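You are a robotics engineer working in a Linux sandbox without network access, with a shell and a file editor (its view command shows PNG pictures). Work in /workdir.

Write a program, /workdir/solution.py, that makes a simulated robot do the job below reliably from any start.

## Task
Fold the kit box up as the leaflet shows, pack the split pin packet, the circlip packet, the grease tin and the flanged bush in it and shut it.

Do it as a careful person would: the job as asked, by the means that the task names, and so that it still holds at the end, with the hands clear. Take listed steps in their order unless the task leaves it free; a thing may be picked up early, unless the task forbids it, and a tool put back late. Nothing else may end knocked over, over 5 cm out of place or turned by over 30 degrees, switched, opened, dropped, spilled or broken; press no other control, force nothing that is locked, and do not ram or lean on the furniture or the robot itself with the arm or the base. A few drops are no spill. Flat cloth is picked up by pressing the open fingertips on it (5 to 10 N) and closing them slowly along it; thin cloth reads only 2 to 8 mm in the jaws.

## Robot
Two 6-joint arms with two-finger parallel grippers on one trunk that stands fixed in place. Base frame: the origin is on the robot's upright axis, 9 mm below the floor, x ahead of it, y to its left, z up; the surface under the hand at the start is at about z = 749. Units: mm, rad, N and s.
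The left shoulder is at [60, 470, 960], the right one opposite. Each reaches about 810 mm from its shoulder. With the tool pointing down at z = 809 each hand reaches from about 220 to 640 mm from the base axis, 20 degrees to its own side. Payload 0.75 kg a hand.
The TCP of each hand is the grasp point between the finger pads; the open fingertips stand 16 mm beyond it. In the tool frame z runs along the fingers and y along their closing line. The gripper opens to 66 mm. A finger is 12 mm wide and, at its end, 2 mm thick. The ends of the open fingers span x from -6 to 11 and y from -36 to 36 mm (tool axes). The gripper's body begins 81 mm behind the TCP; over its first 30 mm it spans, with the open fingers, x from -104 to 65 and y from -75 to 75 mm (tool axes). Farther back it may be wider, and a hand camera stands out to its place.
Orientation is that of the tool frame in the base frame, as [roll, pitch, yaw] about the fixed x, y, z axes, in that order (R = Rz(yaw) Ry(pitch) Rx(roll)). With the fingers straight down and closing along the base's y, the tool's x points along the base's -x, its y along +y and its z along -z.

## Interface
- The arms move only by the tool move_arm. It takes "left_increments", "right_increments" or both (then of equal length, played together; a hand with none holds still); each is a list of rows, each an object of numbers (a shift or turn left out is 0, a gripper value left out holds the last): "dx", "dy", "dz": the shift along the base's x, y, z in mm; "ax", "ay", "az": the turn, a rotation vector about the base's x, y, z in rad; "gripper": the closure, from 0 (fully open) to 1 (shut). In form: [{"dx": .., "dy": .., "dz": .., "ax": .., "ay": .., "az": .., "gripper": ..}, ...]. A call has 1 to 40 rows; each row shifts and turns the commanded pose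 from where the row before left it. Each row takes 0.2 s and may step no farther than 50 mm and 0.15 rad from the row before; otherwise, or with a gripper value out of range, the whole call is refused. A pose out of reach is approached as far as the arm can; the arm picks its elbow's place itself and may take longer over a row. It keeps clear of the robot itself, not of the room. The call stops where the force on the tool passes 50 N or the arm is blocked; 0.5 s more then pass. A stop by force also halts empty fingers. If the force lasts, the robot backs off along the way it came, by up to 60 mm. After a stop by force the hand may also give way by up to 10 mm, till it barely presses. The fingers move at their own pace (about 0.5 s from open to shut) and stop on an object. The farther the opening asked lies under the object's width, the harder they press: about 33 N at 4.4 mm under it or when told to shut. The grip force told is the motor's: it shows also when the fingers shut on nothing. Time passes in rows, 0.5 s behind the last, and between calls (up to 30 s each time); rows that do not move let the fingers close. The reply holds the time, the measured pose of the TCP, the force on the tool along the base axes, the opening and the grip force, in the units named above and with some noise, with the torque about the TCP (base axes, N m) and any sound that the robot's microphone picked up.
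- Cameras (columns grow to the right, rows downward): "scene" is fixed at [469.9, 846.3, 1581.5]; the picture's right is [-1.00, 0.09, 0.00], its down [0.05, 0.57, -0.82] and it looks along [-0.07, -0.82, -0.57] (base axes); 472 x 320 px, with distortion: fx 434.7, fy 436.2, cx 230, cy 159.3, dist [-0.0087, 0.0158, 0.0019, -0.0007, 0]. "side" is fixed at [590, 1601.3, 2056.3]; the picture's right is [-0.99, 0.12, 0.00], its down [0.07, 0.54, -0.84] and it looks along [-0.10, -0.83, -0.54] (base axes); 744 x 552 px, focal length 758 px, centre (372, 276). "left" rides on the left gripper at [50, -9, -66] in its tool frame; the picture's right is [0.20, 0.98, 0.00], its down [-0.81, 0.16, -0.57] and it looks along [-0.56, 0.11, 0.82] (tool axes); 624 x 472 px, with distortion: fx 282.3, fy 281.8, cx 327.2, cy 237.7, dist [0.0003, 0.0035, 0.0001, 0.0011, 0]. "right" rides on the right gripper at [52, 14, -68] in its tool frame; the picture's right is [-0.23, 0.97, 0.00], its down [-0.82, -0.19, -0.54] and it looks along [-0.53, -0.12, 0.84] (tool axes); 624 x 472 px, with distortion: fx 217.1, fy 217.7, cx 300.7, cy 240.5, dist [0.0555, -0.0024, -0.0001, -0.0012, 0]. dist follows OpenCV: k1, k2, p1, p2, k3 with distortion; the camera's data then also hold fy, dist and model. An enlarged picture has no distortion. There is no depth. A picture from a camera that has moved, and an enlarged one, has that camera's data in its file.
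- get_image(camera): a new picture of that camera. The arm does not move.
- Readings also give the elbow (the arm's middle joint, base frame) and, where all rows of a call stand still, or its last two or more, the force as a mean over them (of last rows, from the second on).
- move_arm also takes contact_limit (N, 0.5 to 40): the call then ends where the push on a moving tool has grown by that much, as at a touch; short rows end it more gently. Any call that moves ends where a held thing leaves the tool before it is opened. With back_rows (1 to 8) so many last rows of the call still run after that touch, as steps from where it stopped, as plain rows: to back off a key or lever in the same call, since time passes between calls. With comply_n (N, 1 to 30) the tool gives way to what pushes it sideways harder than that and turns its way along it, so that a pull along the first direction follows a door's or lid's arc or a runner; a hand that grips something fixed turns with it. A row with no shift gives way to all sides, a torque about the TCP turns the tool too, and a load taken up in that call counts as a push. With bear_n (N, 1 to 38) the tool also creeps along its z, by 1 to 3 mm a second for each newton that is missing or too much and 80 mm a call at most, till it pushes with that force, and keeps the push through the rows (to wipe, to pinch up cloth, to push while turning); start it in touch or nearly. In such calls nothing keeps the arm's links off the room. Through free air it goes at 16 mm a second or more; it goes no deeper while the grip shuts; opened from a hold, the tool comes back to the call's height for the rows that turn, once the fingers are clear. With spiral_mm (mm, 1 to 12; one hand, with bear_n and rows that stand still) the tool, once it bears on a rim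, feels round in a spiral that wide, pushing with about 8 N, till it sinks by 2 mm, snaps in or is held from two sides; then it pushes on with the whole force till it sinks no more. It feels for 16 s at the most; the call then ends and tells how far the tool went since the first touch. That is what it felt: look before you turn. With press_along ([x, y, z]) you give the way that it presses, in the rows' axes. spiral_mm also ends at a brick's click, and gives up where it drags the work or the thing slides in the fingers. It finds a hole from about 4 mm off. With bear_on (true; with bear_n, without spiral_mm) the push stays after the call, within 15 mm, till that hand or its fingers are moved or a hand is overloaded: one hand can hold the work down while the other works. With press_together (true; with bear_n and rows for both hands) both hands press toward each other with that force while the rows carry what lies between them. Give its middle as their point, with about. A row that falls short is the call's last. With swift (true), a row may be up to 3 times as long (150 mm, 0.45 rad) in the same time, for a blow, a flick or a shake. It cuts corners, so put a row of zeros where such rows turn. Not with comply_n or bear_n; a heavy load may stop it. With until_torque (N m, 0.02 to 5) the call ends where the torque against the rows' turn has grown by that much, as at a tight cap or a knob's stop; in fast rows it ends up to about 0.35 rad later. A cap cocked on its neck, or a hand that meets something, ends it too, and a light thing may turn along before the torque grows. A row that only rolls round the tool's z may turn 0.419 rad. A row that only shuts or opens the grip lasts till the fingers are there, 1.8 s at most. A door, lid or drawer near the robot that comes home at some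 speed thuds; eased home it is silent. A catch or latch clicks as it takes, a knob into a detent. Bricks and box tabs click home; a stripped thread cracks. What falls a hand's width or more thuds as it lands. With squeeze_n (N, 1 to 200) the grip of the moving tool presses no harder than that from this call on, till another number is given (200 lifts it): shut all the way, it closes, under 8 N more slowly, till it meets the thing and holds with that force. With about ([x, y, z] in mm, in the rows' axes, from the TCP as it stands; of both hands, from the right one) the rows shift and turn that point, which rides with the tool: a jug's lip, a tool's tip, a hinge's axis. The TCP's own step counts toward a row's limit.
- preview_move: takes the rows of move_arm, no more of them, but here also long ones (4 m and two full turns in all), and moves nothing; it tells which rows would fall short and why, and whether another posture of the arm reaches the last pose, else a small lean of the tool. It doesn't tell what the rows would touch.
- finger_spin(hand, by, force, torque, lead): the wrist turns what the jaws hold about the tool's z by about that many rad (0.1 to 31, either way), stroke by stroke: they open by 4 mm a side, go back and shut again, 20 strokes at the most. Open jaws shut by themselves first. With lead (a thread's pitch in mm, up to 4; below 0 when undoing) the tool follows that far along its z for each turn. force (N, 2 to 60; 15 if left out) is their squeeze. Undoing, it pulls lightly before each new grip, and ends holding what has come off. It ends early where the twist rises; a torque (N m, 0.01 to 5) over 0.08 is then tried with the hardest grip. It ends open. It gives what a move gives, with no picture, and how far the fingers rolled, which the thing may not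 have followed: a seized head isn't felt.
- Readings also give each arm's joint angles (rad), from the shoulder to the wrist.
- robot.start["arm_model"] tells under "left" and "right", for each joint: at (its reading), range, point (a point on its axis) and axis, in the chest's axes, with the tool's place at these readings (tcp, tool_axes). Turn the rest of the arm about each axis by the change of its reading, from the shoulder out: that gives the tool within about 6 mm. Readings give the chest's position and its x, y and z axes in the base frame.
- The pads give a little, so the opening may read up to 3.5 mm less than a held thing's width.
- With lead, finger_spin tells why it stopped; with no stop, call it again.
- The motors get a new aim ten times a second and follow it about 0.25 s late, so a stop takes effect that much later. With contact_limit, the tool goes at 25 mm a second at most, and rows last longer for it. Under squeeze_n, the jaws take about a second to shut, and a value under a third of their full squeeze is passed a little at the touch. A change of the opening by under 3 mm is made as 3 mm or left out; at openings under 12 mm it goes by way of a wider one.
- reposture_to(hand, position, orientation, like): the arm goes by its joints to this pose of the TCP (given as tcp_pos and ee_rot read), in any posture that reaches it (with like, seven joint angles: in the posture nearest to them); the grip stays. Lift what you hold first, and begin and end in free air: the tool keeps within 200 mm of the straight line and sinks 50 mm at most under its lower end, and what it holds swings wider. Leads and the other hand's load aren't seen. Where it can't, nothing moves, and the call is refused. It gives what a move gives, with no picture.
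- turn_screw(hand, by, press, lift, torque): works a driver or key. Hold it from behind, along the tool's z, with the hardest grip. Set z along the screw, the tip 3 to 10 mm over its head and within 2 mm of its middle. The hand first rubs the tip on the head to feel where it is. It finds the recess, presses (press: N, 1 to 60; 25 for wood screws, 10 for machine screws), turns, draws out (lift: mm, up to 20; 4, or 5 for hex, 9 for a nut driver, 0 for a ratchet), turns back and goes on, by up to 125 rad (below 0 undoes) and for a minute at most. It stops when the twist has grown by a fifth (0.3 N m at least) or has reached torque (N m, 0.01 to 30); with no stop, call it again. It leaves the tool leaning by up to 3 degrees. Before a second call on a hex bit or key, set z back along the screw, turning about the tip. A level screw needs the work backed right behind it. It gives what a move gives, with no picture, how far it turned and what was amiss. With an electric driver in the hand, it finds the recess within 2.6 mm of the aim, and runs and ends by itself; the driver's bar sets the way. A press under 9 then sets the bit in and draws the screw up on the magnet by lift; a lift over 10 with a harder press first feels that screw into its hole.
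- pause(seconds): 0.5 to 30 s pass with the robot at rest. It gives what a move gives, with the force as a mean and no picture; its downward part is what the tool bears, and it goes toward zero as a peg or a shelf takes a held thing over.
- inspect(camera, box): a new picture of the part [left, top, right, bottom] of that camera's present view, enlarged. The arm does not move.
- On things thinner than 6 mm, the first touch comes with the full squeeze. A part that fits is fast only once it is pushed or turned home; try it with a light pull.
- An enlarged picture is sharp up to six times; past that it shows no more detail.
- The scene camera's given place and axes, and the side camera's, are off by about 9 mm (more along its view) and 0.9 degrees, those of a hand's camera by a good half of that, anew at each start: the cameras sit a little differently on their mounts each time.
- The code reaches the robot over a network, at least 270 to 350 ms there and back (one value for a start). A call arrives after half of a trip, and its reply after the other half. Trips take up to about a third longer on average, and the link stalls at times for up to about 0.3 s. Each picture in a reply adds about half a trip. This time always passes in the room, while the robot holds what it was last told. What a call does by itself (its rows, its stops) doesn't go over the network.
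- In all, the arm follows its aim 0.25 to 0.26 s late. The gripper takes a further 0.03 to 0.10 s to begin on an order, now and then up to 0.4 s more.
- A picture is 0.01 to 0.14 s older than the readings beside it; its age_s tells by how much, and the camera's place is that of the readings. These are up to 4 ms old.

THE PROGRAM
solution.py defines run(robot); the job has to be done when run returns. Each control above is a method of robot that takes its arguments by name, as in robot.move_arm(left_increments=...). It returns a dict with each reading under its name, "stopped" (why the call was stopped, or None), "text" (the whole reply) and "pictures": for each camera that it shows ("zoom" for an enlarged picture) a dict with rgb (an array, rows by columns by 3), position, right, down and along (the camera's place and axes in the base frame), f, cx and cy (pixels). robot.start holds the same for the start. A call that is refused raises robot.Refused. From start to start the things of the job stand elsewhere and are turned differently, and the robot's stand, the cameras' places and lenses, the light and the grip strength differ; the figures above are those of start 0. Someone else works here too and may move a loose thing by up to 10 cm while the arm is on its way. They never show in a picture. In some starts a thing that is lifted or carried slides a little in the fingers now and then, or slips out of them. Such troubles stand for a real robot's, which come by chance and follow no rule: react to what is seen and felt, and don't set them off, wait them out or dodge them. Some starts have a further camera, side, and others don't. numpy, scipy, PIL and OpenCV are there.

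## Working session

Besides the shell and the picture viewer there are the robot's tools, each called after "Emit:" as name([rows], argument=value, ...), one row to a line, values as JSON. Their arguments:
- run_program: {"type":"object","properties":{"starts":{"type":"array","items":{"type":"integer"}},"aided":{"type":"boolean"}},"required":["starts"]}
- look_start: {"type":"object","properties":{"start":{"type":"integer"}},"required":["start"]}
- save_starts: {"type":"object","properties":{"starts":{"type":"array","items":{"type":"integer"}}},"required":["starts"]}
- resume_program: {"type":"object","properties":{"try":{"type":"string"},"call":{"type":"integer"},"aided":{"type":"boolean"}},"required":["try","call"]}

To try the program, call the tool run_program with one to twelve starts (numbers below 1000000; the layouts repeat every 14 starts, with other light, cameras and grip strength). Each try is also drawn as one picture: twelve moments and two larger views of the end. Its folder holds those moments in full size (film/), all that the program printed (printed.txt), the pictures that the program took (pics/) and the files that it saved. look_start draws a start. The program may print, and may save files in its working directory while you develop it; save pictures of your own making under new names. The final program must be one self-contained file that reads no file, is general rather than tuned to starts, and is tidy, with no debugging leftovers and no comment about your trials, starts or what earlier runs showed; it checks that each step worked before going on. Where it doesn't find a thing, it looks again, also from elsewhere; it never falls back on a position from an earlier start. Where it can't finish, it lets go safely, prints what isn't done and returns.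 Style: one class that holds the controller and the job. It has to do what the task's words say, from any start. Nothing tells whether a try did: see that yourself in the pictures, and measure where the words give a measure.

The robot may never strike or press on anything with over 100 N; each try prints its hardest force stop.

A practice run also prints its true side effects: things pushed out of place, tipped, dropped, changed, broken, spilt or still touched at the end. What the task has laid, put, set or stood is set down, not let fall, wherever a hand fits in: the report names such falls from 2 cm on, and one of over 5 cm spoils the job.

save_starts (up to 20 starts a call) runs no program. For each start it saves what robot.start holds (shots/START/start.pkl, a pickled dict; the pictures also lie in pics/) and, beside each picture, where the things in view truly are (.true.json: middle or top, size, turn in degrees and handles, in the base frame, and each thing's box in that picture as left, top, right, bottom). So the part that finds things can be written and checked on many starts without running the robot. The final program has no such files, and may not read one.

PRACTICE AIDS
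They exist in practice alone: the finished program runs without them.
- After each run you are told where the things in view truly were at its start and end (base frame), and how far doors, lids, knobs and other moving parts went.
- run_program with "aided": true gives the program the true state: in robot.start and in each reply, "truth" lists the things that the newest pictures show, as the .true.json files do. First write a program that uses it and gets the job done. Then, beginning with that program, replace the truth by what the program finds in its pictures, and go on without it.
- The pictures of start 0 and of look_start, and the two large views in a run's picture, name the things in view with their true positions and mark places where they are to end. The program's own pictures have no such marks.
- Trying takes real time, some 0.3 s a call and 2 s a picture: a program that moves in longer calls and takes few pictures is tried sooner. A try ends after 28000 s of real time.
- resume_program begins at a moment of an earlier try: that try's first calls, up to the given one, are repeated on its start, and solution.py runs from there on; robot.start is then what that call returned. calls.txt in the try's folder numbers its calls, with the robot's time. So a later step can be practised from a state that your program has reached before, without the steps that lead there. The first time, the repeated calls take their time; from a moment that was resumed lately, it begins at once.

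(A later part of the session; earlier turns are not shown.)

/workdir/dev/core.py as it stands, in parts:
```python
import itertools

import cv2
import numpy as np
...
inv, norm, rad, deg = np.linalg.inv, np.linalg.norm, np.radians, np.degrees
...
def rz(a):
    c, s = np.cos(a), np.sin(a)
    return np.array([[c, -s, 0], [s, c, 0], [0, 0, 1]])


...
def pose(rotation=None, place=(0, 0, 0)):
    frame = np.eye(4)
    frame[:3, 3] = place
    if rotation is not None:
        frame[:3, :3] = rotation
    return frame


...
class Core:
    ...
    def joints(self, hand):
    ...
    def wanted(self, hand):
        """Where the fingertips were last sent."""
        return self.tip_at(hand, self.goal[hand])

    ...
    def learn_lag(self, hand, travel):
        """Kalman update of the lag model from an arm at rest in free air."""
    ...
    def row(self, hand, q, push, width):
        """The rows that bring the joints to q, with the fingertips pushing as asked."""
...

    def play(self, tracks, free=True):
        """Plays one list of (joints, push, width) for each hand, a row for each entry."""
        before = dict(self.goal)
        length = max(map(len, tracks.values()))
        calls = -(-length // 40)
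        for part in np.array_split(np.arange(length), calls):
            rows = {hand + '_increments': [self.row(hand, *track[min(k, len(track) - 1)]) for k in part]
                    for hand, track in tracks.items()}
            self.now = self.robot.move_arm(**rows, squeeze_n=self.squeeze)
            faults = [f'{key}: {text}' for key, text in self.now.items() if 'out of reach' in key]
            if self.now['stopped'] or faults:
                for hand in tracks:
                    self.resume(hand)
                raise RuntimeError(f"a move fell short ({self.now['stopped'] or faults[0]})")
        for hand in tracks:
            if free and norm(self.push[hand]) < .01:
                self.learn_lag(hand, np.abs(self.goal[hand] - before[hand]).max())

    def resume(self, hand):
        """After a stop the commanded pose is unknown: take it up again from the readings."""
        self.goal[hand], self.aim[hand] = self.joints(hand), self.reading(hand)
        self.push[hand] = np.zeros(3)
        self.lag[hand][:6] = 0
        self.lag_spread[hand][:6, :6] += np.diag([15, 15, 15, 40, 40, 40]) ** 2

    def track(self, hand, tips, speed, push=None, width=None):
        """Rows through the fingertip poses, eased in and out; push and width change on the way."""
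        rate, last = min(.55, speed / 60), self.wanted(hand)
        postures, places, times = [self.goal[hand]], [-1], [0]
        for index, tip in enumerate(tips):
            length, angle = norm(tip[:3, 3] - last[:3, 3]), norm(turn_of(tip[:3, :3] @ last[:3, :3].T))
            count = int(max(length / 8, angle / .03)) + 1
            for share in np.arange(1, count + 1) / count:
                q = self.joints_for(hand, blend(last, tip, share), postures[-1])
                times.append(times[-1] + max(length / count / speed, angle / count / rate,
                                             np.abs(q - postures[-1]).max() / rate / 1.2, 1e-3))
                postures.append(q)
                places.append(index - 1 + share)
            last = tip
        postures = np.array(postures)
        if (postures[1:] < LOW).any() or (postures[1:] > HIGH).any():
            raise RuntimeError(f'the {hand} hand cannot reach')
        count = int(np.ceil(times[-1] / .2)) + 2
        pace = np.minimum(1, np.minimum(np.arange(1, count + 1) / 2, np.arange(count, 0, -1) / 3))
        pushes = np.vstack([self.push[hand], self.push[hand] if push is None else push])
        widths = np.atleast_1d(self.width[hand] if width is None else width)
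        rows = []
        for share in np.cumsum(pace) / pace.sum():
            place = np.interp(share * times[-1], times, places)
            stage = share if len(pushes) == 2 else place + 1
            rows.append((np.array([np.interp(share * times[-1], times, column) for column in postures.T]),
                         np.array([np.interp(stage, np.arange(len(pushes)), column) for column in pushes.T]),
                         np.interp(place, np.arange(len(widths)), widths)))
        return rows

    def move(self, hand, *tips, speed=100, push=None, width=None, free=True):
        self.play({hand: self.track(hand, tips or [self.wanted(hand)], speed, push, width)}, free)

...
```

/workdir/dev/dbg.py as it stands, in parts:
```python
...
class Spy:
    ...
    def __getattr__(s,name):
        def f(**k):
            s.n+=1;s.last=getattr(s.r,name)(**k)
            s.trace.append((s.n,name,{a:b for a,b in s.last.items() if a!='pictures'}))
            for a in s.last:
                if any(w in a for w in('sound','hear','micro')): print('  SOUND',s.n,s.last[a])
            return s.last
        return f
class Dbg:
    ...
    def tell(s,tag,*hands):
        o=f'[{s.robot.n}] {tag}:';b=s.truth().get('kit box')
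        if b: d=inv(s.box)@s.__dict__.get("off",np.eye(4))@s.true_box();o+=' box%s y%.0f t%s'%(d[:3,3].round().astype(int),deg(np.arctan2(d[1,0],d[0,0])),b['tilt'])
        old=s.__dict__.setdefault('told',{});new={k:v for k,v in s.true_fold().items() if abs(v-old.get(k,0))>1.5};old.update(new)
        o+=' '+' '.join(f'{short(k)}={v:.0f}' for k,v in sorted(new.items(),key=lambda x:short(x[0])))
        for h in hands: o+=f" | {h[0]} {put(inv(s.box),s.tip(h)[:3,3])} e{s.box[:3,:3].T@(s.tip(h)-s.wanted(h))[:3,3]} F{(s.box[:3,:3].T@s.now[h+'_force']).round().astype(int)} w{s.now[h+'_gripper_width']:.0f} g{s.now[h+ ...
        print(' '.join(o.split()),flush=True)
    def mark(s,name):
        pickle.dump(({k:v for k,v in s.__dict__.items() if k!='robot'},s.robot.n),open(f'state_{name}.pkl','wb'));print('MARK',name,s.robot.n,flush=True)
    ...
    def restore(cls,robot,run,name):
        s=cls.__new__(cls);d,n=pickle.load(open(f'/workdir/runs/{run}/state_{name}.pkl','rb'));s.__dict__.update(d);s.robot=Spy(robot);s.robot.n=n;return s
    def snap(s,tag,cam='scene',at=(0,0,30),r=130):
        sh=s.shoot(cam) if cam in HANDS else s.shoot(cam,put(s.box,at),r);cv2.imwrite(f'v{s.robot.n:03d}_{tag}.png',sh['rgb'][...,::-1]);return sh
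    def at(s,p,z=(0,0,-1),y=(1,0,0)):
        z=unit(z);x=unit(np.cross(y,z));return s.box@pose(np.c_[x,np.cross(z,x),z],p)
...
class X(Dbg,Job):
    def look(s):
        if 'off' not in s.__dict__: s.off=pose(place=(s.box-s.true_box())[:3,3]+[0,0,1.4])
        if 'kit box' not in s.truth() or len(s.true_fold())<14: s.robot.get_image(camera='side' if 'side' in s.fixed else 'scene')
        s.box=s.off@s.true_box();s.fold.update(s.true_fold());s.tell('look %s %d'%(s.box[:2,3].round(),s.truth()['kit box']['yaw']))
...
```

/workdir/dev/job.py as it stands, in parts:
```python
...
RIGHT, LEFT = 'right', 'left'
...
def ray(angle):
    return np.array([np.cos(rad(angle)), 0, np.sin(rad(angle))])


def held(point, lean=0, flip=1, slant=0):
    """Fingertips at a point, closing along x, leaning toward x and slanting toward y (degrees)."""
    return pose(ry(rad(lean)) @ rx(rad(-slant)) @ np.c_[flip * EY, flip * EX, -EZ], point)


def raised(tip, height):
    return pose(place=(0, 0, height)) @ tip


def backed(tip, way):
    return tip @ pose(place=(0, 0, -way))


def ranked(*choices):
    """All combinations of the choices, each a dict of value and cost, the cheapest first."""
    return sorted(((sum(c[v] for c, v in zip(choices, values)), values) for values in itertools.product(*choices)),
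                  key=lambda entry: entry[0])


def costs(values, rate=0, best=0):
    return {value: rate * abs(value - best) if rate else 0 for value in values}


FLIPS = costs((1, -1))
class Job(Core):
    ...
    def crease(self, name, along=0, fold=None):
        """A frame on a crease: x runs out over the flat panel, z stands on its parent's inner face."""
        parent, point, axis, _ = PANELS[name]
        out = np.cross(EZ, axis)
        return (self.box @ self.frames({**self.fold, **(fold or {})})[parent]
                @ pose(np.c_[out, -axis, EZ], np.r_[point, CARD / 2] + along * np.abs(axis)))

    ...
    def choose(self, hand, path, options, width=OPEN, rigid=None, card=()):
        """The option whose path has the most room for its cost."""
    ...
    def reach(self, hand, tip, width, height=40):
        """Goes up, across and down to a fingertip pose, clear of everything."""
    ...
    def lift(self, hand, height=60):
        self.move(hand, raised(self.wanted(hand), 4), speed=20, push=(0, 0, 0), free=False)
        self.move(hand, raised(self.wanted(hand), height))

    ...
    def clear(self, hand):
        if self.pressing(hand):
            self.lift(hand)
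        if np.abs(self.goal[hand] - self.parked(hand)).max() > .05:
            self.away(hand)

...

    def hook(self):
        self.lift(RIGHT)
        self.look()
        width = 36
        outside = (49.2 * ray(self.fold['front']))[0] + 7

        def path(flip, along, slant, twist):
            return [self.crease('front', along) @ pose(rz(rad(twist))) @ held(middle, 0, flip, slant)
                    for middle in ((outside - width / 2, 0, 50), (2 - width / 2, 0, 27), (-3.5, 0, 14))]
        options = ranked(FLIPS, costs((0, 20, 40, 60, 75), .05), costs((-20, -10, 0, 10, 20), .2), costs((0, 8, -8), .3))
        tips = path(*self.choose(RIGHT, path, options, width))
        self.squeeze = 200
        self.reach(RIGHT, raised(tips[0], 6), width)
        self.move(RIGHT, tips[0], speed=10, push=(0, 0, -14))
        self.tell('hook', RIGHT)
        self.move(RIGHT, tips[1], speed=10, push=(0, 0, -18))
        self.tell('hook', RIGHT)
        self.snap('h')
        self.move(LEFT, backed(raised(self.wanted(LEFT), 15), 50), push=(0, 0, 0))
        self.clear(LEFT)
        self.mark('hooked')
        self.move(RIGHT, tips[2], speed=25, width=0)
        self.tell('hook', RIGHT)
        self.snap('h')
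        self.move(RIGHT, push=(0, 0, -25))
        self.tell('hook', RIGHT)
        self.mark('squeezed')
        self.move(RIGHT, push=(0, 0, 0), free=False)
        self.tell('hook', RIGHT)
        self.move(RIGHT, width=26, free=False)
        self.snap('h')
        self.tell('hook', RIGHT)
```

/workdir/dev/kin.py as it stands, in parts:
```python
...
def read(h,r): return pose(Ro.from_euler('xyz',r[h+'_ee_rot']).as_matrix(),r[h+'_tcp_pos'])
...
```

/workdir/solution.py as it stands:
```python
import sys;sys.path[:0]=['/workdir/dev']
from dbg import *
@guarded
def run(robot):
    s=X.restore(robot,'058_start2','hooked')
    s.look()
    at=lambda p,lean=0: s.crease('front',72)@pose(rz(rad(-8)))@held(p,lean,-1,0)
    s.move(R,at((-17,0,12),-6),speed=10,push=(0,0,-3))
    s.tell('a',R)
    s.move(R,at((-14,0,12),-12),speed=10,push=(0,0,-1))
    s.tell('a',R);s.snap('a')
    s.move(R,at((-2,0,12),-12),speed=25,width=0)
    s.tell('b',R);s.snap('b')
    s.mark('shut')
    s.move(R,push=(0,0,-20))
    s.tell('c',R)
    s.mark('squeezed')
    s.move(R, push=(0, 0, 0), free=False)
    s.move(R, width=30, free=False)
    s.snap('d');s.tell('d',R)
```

```bash
cd /workdir && python3 - <<'E'
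s=open('solution.py').read()
s=s.replace("rad(-8)","rad(-26)").replace("    s.move(R,at((-17,0,12),-6)","    s.move(R,at((-17,0,18),0),speed=10,push=(0,0,-1));s.tell('t',R)\n    s.move(R,at((-17,0,12),-6)")
open('solution.py','w').write(s)
E
```

```text
(no output)
```

Emit:
resume_program(try="058_start2", call=274, aided=true)

```text
start 2: the program ran to its end; ended at 643 s after 3 calls; force stops 0; side effects: kit box front is still touched; kit box inner is still touched; kit box right side is still touched; picture: runs/060_start2/film.png
truly, at the start (base frame, mm): kit box middle [290.0, -85.0, 749.0], turned -145.0 degrees; split pin packet middle [535.0, 150.0, 761.0], turned 52.0 degrees; kit box inside top [291.0, -86.0, 751.0], turned -145.0 degrees; circlip packet middle [494.0, 91.0, 761.0], turned -48.0 degrees; grease tin middle [477.0, 223.0, 760.0], turned 92.0 degrees; flanged bush middle [405.0, 114.0, 760.0], turned 146.0 degrees; kit box back wall middle [345.0, -164.0, 749.0], turned to -0.0 degrees (shut 90.0, open 0.0); kit box left side middle [393.0, -12.0, 749.0], turned to 0.0 degrees (shut 90.0, open 0.0); kit box left back ear middle [448.0, -91.0, 749.0], turned to 0.0 degrees (shut 90.0, open 0.0); kit box front wall middle [234.0, -6.0, 749.0], turned to -0.0 degrees (shut 90.0, open 0.0); kit box left front ear middle [337.0, 67.0, 749.0], turned to -0.0 degrees (shut 90.0, open 0.0); kit box wall top middle [218.0, 17.0, 749.0], turned to -0.0 degrees (shut 90.0, open 0.0); kit box lid middle [397.0, -238.0, 749.0], turned to -0.0 degrees (shut 90.0, open 0.0); kit box right side middle [186.0, -157.0, 749.0], turned to 0.0 degrees (shut 90.0, open 0.0); kit box right back ear middle [242.0, -236.0, 749.0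], turned to 0.0 degrees (shut 90.0, open 0.0); kit box left lid wing middle [494.0, -174.0, 749.0], turned to 0.0 degrees (shut 90.0, open 0.0)
truly, at the end (base frame, mm): kit box middle [386.0, -208.0, 750.0], turned -145.0 degrees; split pin packet middle [535.0, 150.0, 761.0], turned 52.0 degrees; kit box inside top [387.0, -209.0, 751.0], turned -145.0 degrees; circlip packet middle [494.0, 91.0, 761.0], turned -48.0 degrees; grease tin middle [477.0, 223.0, 760.0], turned 92.0 degrees; flanged bush middle [405.0, 114.0, 760.0], turned 146.0 degrees; kit box right side middle [302.0, -266.0, 774.0], turned to 90.0 degrees (shut 90.0, open 0.0); kit box inner wall middle [356.0, -166.0, 778.0], turned to 50.0 degrees (shut 90.0, open 0.0); kit box front wall middle [345.0, -149.0, 775.0], turned to 90.4 degrees (shut 90.0, open 0.0); kit box wall top middle [347.0, -153.0, 798.0], turned to 97.3 degrees (shut 90.0, open 0.0); kit box right back ear middle [367.0, -311.0, 774.0], turned to 79.0 degrees (shut 90.0, open 0.0); kit box back wall middle [441.0, -287.0, 750.0], turned to 0.0 degrees (shut 90.0, open 0.0); kit box left side middle [469.0, -150.0, 775.0], turned to 90.0 degrees (shut 90.0, open 0.0); kit box left back ear middle [488.0, -225.0, 775.0], turned to 80.3 degrees (shut 90.0, open 0.0); kit box right lid wing middle [400.0, -430.0, 749.0], turned to 0.7 degrees (shut 90.0, open 0.0); kit box lid middle [493.0, -362.0, 750.0], turned to 0.0 degrees (shut 90.0, open 0.0)
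truly, parts that move: kit box back wall turns from 90 (shut) to 0 (open) degrees: -0 at the start, -0 to -0 on the way, 0 at the end; kit box left side turns from 90 (shut) to 0 (open) degrees: 0 at the start, 0 to 90 on the way, 90 at the end; kit box left back ear turns from 90 (shut) to 0 (open) degrees: 0 at the start, 0 to 80.3 on the way, 80.3 at the end; kit box front wall turns from 90 (shut) to 0 (open) degrees: -0 at the start, -0 to 90.5 on the way, 90.4 at the end; kit box left front ear turns from 90 (shut) to 0 (open) degrees: -0 at the start, -0 to -0 on the way, -0 at the end; kit box wall top turns from 90 (shut) to 0 (open) degrees: -0 at the start, -0 to 98.1 on the way, 97.3 at the end; kit box lid turns from 90 (shut) to 0 (open) degrees: -0 at the start, -0 to -0 on the way, 0 at the end; kit box right side turns from 90 (shut) to 0 (open) degrees: 0 at the start, 0 to 90 on the way, 90 at the end
[275] look [ 394. -185.] -134: box[0 0 0] y-0 t0
[276] t: box[17 12 1] y-11 t0 inner=45 | r [ 81.5 -56.1 19. ] e[ 2.1 0.2 -0.5] F[-1 0 1] w37 g4
ERROR RuntimeError('a move fell short (stopped in row 6 (right hand): the held thing left the tool; the commanded pose is now the measured one)') [('run', 9), ('move', 306), ('play', 43), ('play', 263)]
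```

```bash
cd /workdir && python3 - <<'E'
s=open('dev/core.py').read()
i=s.index("    def play(self");j=s.index("    def track(self")
s=s[:i]+'''    def play(self, tracks, free=True):
        """Plays one list of (joints, push, width) for each hand, a row for each entry."""
        before, length, done = dict(self.goal), max(map(len, tracks.values())), 0
        while done < length:
            count = -(-(length - done) // -(-(length - done) // 40))
            rows = {hand + '_increments': [self.row(hand, *track[min(done + k, len(track) - 1)]) for k in range(count)]
                    for hand, track in tracks.items()}
            self.now = self.robot.move_arm(**rows, squeeze_n=self.squeeze)
            fault = self.now['stopped'] or next((key for key in self.now if 'out of reach' in key), None)
            if fault:
                for hand in tracks:
                    self.resume(hand)
                slip = re.search(r'row (\\d+).*left the tool', fault)
                if not slip:
                    raise RuntimeError(f'a move fell short ({fault})')
                print('  slip stop', slip[1])
                count = int(slip[1]) - (done + int(slip[1]) == length)
            done += count
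        for hand in tracks:
            if free and norm(self.push[hand]) < .01:
                self.learn_lag(hand, np.abs(self.goal[hand] - before[hand]).max())

    def resume(self, hand):
        """After a stop the commanded pose is unknown: take it up again from the readings."""
        self.row(hand, self.joints(hand), np.zeros(3), self.width[hand])
        self.lag_spread[hand][:6, :6] += np.diag([6, 6, 6, 20, 20, 20]) ** 2

'''+s[j:]
s=s.replace("import itertools\n","import itertools\nimport re\n",1)
open('dev/core.py','w').write(s)
s=open('dev/job.py').read()
i=s.index('    def hook(self):')
s=s[:i]+'''    def hook(self):
        self.lift(RIGHT)
        self.look()
        width = 36
        outside = (49.2 * ray(self.fold['front']))[0] + 7

        def path(flip, along, slant, twist):
            return [self.crease('front', along) @ pose(rz(rad(twist))) @ held(middle, -11, flip, slant)
                    for middle in ((outside - width / 2, 0, 62), (outside - width / 2, 0, 40), (3 - width / 2, 0, 13), (-1, 0, 11))]
        options = ranked(FLIPS, costs((0, 20, 40, 60), .05), costs((-20, -10, 0, 10, 20), .2), costs((0, 8, -8), .3))
        tips = path(*self.choose(RIGHT, path, options, width))
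        self.squeeze = 200
        self.reach(RIGHT, raised(tips[0], 10), width)
        self.move(RIGHT, *tips[:3], speed=15, push=[(0, 0, -8), (0, 0, -8), (0, 0, -3)])
        self.tell('hook', RIGHT)
        self.move(LEFT, backed(raised(self.wanted(LEFT), 15), 50), push=(0, 0, 0))
        self.mark('hooked')
        self.move(RIGHT, tips[3], speed=25, width=0, push=(0, 0, -1))
        self.tell('hook', RIGHT)
        self.snap('h')
        self.move(RIGHT, push=(0, 0, -25))
        self.tell('hook', RIGHT)
        self.mark('squeezed')
        self.move(RIGHT, push=(0, 0, 0), free=False)
        self.tell('hook', RIGHT)
        self.move(RIGHT, width=26, free=False)
        self.snap('h')
        self.tell('hook', RIGHT)
'''
open('dev/job.py','w').write(s)
E
cat > solution.py <<'E'
import sys;sys.path[:0]=['/workdir/dev']
from dbg import *
@guarded
def run(robot):
    s=X.restore(robot,'058_start2','pushed')
    s.hook();s.mark('rolled')
E
```

```text
(no output)
```

Emit:
resume_program(try="058_start2", call=257, aided=true)

```text
start 2: the program ran to its end; ended at 624 s after 14 calls; force stops 0; side effects: kit box inner is still touched; picture: runs/061_start2/film.png
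truly, at the start (base frame, mm): kit box middle [290.0, -85.0, 749.0], turned -145.0 degrees; split pin packet middle [535.0, 150.0, 761.0], turned 52.0 degrees; kit box inside top [291.0, -86.0, 751.0], turned -145.0 degrees; circlip packet middle [494.0, 91.0, 761.0], turned -48.0 degrees; grease tin middle [477.0, 223.0, 760.0], turned 92.0 degrees; flanged bush middle [405.0, 114.0, 760.0], turned 146.0 degrees; kit box back wall middle [345.0, -164.0, 749.0], turned to -0.0 degrees (shut 90.0, open 0.0); kit box left side middle [393.0, -12.0, 749.0], turned to 0.0 degrees (shut 90.0, open 0.0); kit box left back ear middle [448.0, -91.0, 749.0], turned to 0.0 degrees (shut 90.0, open 0.0); kit box front wall middle [234.0, -6.0, 749.0], turned to -0.0 degrees (shut 90.0, open 0.0); kit box left front ear middle [337.0, 67.0, 749.0], turned to -0.0 degrees (shut 90.0, open 0.0); kit box wall top middle [218.0, 17.0, 749.0], turned to -0.0 degrees (shut 90.0, open 0.0); kit box lid middle [397.0, -238.0, 749.0], turned to -0.0 degrees (shut 90.0, open 0.0); kit box right side middle [186.0, -157.0, 749.0], turned to 0.0 degrees (shut 90.0, open 0.0); kit box right back ear middle [242.0, -236.0, 749.0], turned to 0.0 degrees (shut 90.0, open 0.0); kit box left lid wing middle [494.0, -174.0, 749.0], turned to 0.0 degrees (shut 90.0, open 0.0)
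truly, at the end (base frame, mm): kit box middle [399.0, -177.0, 749.0], turned -130.0 degrees; split pin packet middle [535.0, 150.0, 761.0], turned 52.0 degrees; kit box inside top [400.0, -178.0, 751.0], turned -130.0 degrees; circlip packet middle [494.0, 91.0, 761.0], turned -48.0 degrees; grease tin middle [477.0, 223.0, 760.0], turned 92.0 degrees; flanged bush middle [405.0, 114.0, 760.0], turned 146.0 degrees; kit box right front ear middle [299.0, -188.0, 775.0], turned to 89.6 degrees (shut 90.0, open 0.0); kit box front wall middle [344.0, -130.0, 774.0], turned to 89.8 degrees (shut 90.0, open 0.0); kit box inner wall middle [349.0, -135.0, 777.0], turned to 108.5 degrees (shut 90.0, open 0.0); kit box wall top middle [346.0, -132.0, 800.0], turned to 69.6 degrees (shut 90.0, open 0.0); kit box right side middle [332.0, -255.0, 774.0], turned to 88.3 degrees (shut 90.0, open 0.0); kit box left front ear middle [393.0, -77.0, 774.0], turned to 89.6 degrees (shut 90.0, open 0.0); kit box left side middle [464.0, -99.0, 774.0], turned to 90.0 degrees (shut 90.0, open 0.0); kit box right back ear middle [406.0, -282.0, 775.0], turned to 78.7 degrees (shut 90.0, open 0.0); kit box left back ear middle [502.0, -167.0, 774.0], turned to 80.1 degrees (shut 90.0, open 0.0); kit box back wall middle [472.0, -239.0, 749.0], turned to -0.0 degrees (shut 90.0, open 0.0)
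truly, parts that move: kit box back wall turns from 90 (shut) to 0 (open) degrees: -0 at the start, -0.1 to 0.1 on the way, -0 at the end; kit box left side turns from 90 (shut) to 0 (open) degrees: 0 at the start, 0 to 90.3 on the way, 90 at the end; kit box left back ear turns from 90 (shut) to 0 (open) degrees: 0 at the start, 0 to 80.4 on the way, 80.1 at the end; kit box front wall turns from 90 (shut) to 0 (open) degrees: -0 at the start, -0 to 90.5 on the way, 89.8 at the end; kit box left front ear turns from 90 (shut) to 0 (open) degrees: -0 at the start, -0 to 103.4 on the way, 89.6 at the end; kit box wall top turns from 90 (shut) to 0 (open) degrees: -0 at the start, -0 to 97.6 on the way, 69.6 at the end; kit box lid turns from 90 (shut) to 0 (open) degrees: -0 at the start, -0.1 to -0 on the way, -0.1 at the end; kit box right side turns from 90 (shut) to 0 (open) degrees: 0 at the start, 0 to 90.3 on the way, 88.3 at the end
[260] look [ 401. -181.] -136: box[0 0 0] y-0 t0
  choose r (-1, 60, 20, 8) wrist 11
[264] hook: box[-1 -1 0] y1 t0 Lfe=90 Ls=90 Rfe=90 Rs=90 front=90 inner=54 top=98 | r [ 59. -57.9 15.2] e[ 1.1 -1.2 0.7] F[ 1 -1 7] w36 g2
MARK hooked 265
[266] hook: box[-8 0 0] y5 t0 inner=110 top=70 | r [ 56.9 -62.9 14.4] e[-2.9 7.6 1.9] F[ 0 2 11] w11 g32
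[268] hook: box[-8 0 0] y5 t0 | r [ 57. -62.6 14.6] e[-2.9 7.9 2.1] F[-1 1 29] w10 g32
MARK squeezed 268
[269] hook: box[-8 -2 0] y5 t0 | r [ 57.3 -63.1 14.4] e[-2.6 7.4 1.9] F[ 2 1 10] w10 g32
[271] hook: box[-6 -2 0] y6 t0 Rs=88 | r [ 58.9 -70. 12.4] e[-0.9 0.5 -0.1] F[ 0 -1 0] w26 g1
MARK rolled 271
```

```bash
cd /workdir && python3 - <<'E'
s=open('dev/dbg.py').read()
s=s.replace("""            for a in s.last:
                if any(w in a for w in('sound','hear','micro')): print('  SOUND',s.n,s.last[a])
""","""            for a in s.last['text'].splitlines():
                if any(w in a.lower() for w in('sound','hear','micro','click','thud')): print('  SOUND',s.n,a[:200])
""")
open('dev/dbg.py','w').write(s)
E
cat > solution.py <<'E'
import sys;sys.path[:0]=['/workdir/dev']
from dbg import *
@guarded
def run(robot):
    s=X.restore(robot,'061_start2','rolled')
    s.clear(L);s.look()
    s.snap('a',at=(0,-50,10),r=90)
    at=lambda p,lean=0: s.crease('front',60)@held(p,lean,-1,20)
    s.move(R,at((-5,0,9),-4),speed=10,free=False)
    s.tell('a',R)
    s.move(R,width=0,free=False)
    s.tell('b',R)
    s.mark('shut')
    s.move(R,push=(0,0,-25))
    s.tell('c',R)
    s.move(R, push=(0, 0, 0), free=False)
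    s.move(R, width=40, free=False)
    s.snap('d',at=(0,-50,10),r=90);s.tell('d',R)
E
```

```text
(no output)
```

Emit:
resume_program(try="061_start2", call=271, aided=true)

```text
start 2: the program ran to its end; ended at 643 s after 12 calls; force stops 0; side effects: kit box front is still touched; kit box inner is still touched; picture: runs/062_start2/film.png
truly, at the start (base frame, mm): kit box middle [290.0, -85.0, 749.0], turned -145.0 degrees; split pin packet middle [535.0, 150.0, 761.0], turned 52.0 degrees; kit box inside top [291.0, -86.0, 751.0], turned -145.0 degrees; circlip packet middle [494.0, 91.0, 761.0], turned -48.0 degrees; grease tin middle [477.0, 223.0, 760.0], turned 92.0 degrees; flanged bush middle [405.0, 114.0, 760.0], turned 146.0 degrees; kit box back wall middle [345.0, -164.0, 749.0], turned to -0.0 degrees (shut 90.0, open 0.0); kit box left side middle [393.0, -12.0, 749.0], turned to 0.0 degrees (shut 90.0, open 0.0); kit box left back ear middle [448.0, -91.0, 749.0], turned to 0.0 degrees (shut 90.0, open 0.0); kit box front wall middle [234.0, -6.0, 749.0], turned to -0.0 degrees (shut 90.0, open 0.0); kit box left front ear middle [337.0, 67.0, 749.0], turned to -0.0 degrees (shut 90.0, open 0.0); kit box wall top middle [218.0, 17.0, 749.0], turned to -0.0 degrees (shut 90.0, open 0.0); kit box lid middle [397.0, -238.0, 749.0], turned to -0.0 degrees (shut 90.0, open 0.0); kit box right side middle [186.0, -157.0, 749.0], turned to 0.0 degrees (shut 90.0, open 0.0); kit box right back ear middle [242.0, -236.0, 749.0], turned to 0.0 degrees (shut 90.0, open 0.0); kit box left lid wing middle [494.0, -174.0, 749.0], turned to 0.0 degrees (shut 90.0, open 0.0)
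truly, at the end (base frame, mm): kit box middle [388.0, -173.0, 749.0], turned -132.0 degrees; split pin packet middle [535.0, 150.0, 761.0], turned 52.0 degrees; kit box inside top [389.0, -174.0, 751.0], turned -132.0 degrees; circlip packet middle [494.0, 91.0, 761.0], turned -48.0 degrees; grease tin middle [477.0, 223.0, 760.0], turned 92.0 degrees; flanged bush middle [405.0, 114.0, 760.0], turned 146.0 degrees; kit box right side middle [319.0, -249.0, 774.0], turned to 88.2 degrees (shut 90.0, open 0.0); kit box inner wall middle [348.0, -138.0, 783.0], turned to 76.3 degrees (shut 90.0, open 0.0); kit box front wall middle [333.0, -124.0, 774.0], turned to 86.4 degrees (shut 90.0, open 0.0); kit box wall top middle [334.0, -125.0, 800.0], turned to 65.6 degrees (shut 90.0, open 0.0); kit box right back ear middle [392.0, -278.0, 775.0], turned to 78.6 degrees (shut 90.0, open 0.0); kit box left front ear middle [385.0, -73.0, 775.0], turned to 89.3 degrees (shut 90.0, open 0.0); kit box back wall middle [459.0, -237.0, 749.0], turned to -0.0 degrees (shut 90.0, open 0.0); kit box left side middle [456.0, -97.0, 774.0], turned to 88.2 degrees (shut 90.0, open 0.0); kit box left back ear middle [492.0, -166.0, 775.0], turned to 80.0 degrees (shut 90.0, open 0.0); kit box right lid wing middle [452.0, -386.0, 750.0], turned to 0.7 degrees (shut 90.0, open 0.0)
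truly, parts that move: kit box back wall turns from 90 (shut) to 0 (open) degrees: -0 at the start, -0 to 0.1 on the way, -0 at the end; kit box left side turns from 90 (shut) to 0 (open) degrees: 0 at the start, 0 to 90.3 on the way, 88.2 at the end; kit box left back ear turns from 90 (shut) to 0 (open) degrees: 0 at the start, 0 to 80.4 on the way, 80 at the end; kit box front wall turns from 90 (shut) to 0 (open) degrees: -0 at the start, -0 to 90.5 on the way, 86.4 at the end; kit box left front ear turns from 90 (shut) to 0 (open) degrees: -0 at the start, -0 to 103.4 on the way, 89.3 at the end; kit box wall top turns from 90 (shut) to 0 (open) degrees: -0 at the start, -0 to 97.6 on the way, 65.6 at the end; kit box lid turns from 90 (shut) to 0 (open) degrees: -0 at the start, -0 to -0 on the way, -0 at the end; kit box right side turns from 90 (shut) to 0 (open) degrees: 0 at the start, 0 to 90.3 on the way, 88.2 at the end
[276] look [ 403. -175.] -130: box[0 0 0] y0 t0 inner=108
[278] a: box[ 2 -5 0] y-1 t0 Ls=88 front=88 inner=90 | r [ 60. -66.4 11.6] e[0. 0.1 1.1] F[-4 1 -1] w26 g1
[279] b: box[2 1 1] y0 t0 front=90 inner=110 | r [ 60.3 -66.8 11.9] e[ 0.3 -0.3 1.4] F[-2 0 0] w8 g33
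MARK shut 279
[280] c: box[2 1 0] y0 t0 | r [ 61.4 -66.4 11.8] e[1.4 0.1 1.3] F[-7 1 16] w8 g32
[283] d: box[ 3 -10 0] y-2 t0 front=86 inner=76 top=66 | r [ 61.3 -66.3 11.8] e[1.3 0.2 1.3] F[-1 0 0] w40 g0
```

```bash
cd /workdir && wc -l dev/*.py && cat solution.py
```

```text
  568 dev/core.py
   66 dev/dbg.py
   67 dev/flat.py
  376 dev/job.py
   57 dev/kin.py
 1134 total
import sys;sys.path[:0]=['/workdir/dev']
from dbg import *
@guarded
def run(robot):
    s=X.restore(robot,'061_start2','rolled')
    s.clear(L);s.look()
    s.snap('a',at=(0,-50,10),r=90)
    at=lambda p,lean=0: s.crease('front',60)@held(p,lean,-1,20)
    s.move(R,at((-5,0,9),-4),speed=10,free=False)
    s.tell('a',R)
    s.move(R,width=0,free=False)
    s.tell('b',R)
    s.mark('shut')
    s.move(R,push=(0,0,-25))
    s.tell('c',R)
    s.move(R, push=(0, 0, 0), free=False)
    s.move(R, width=40, free=False)
    s.snap('d',at=(0,-50,10),r=90);s.tell('d',R)
```

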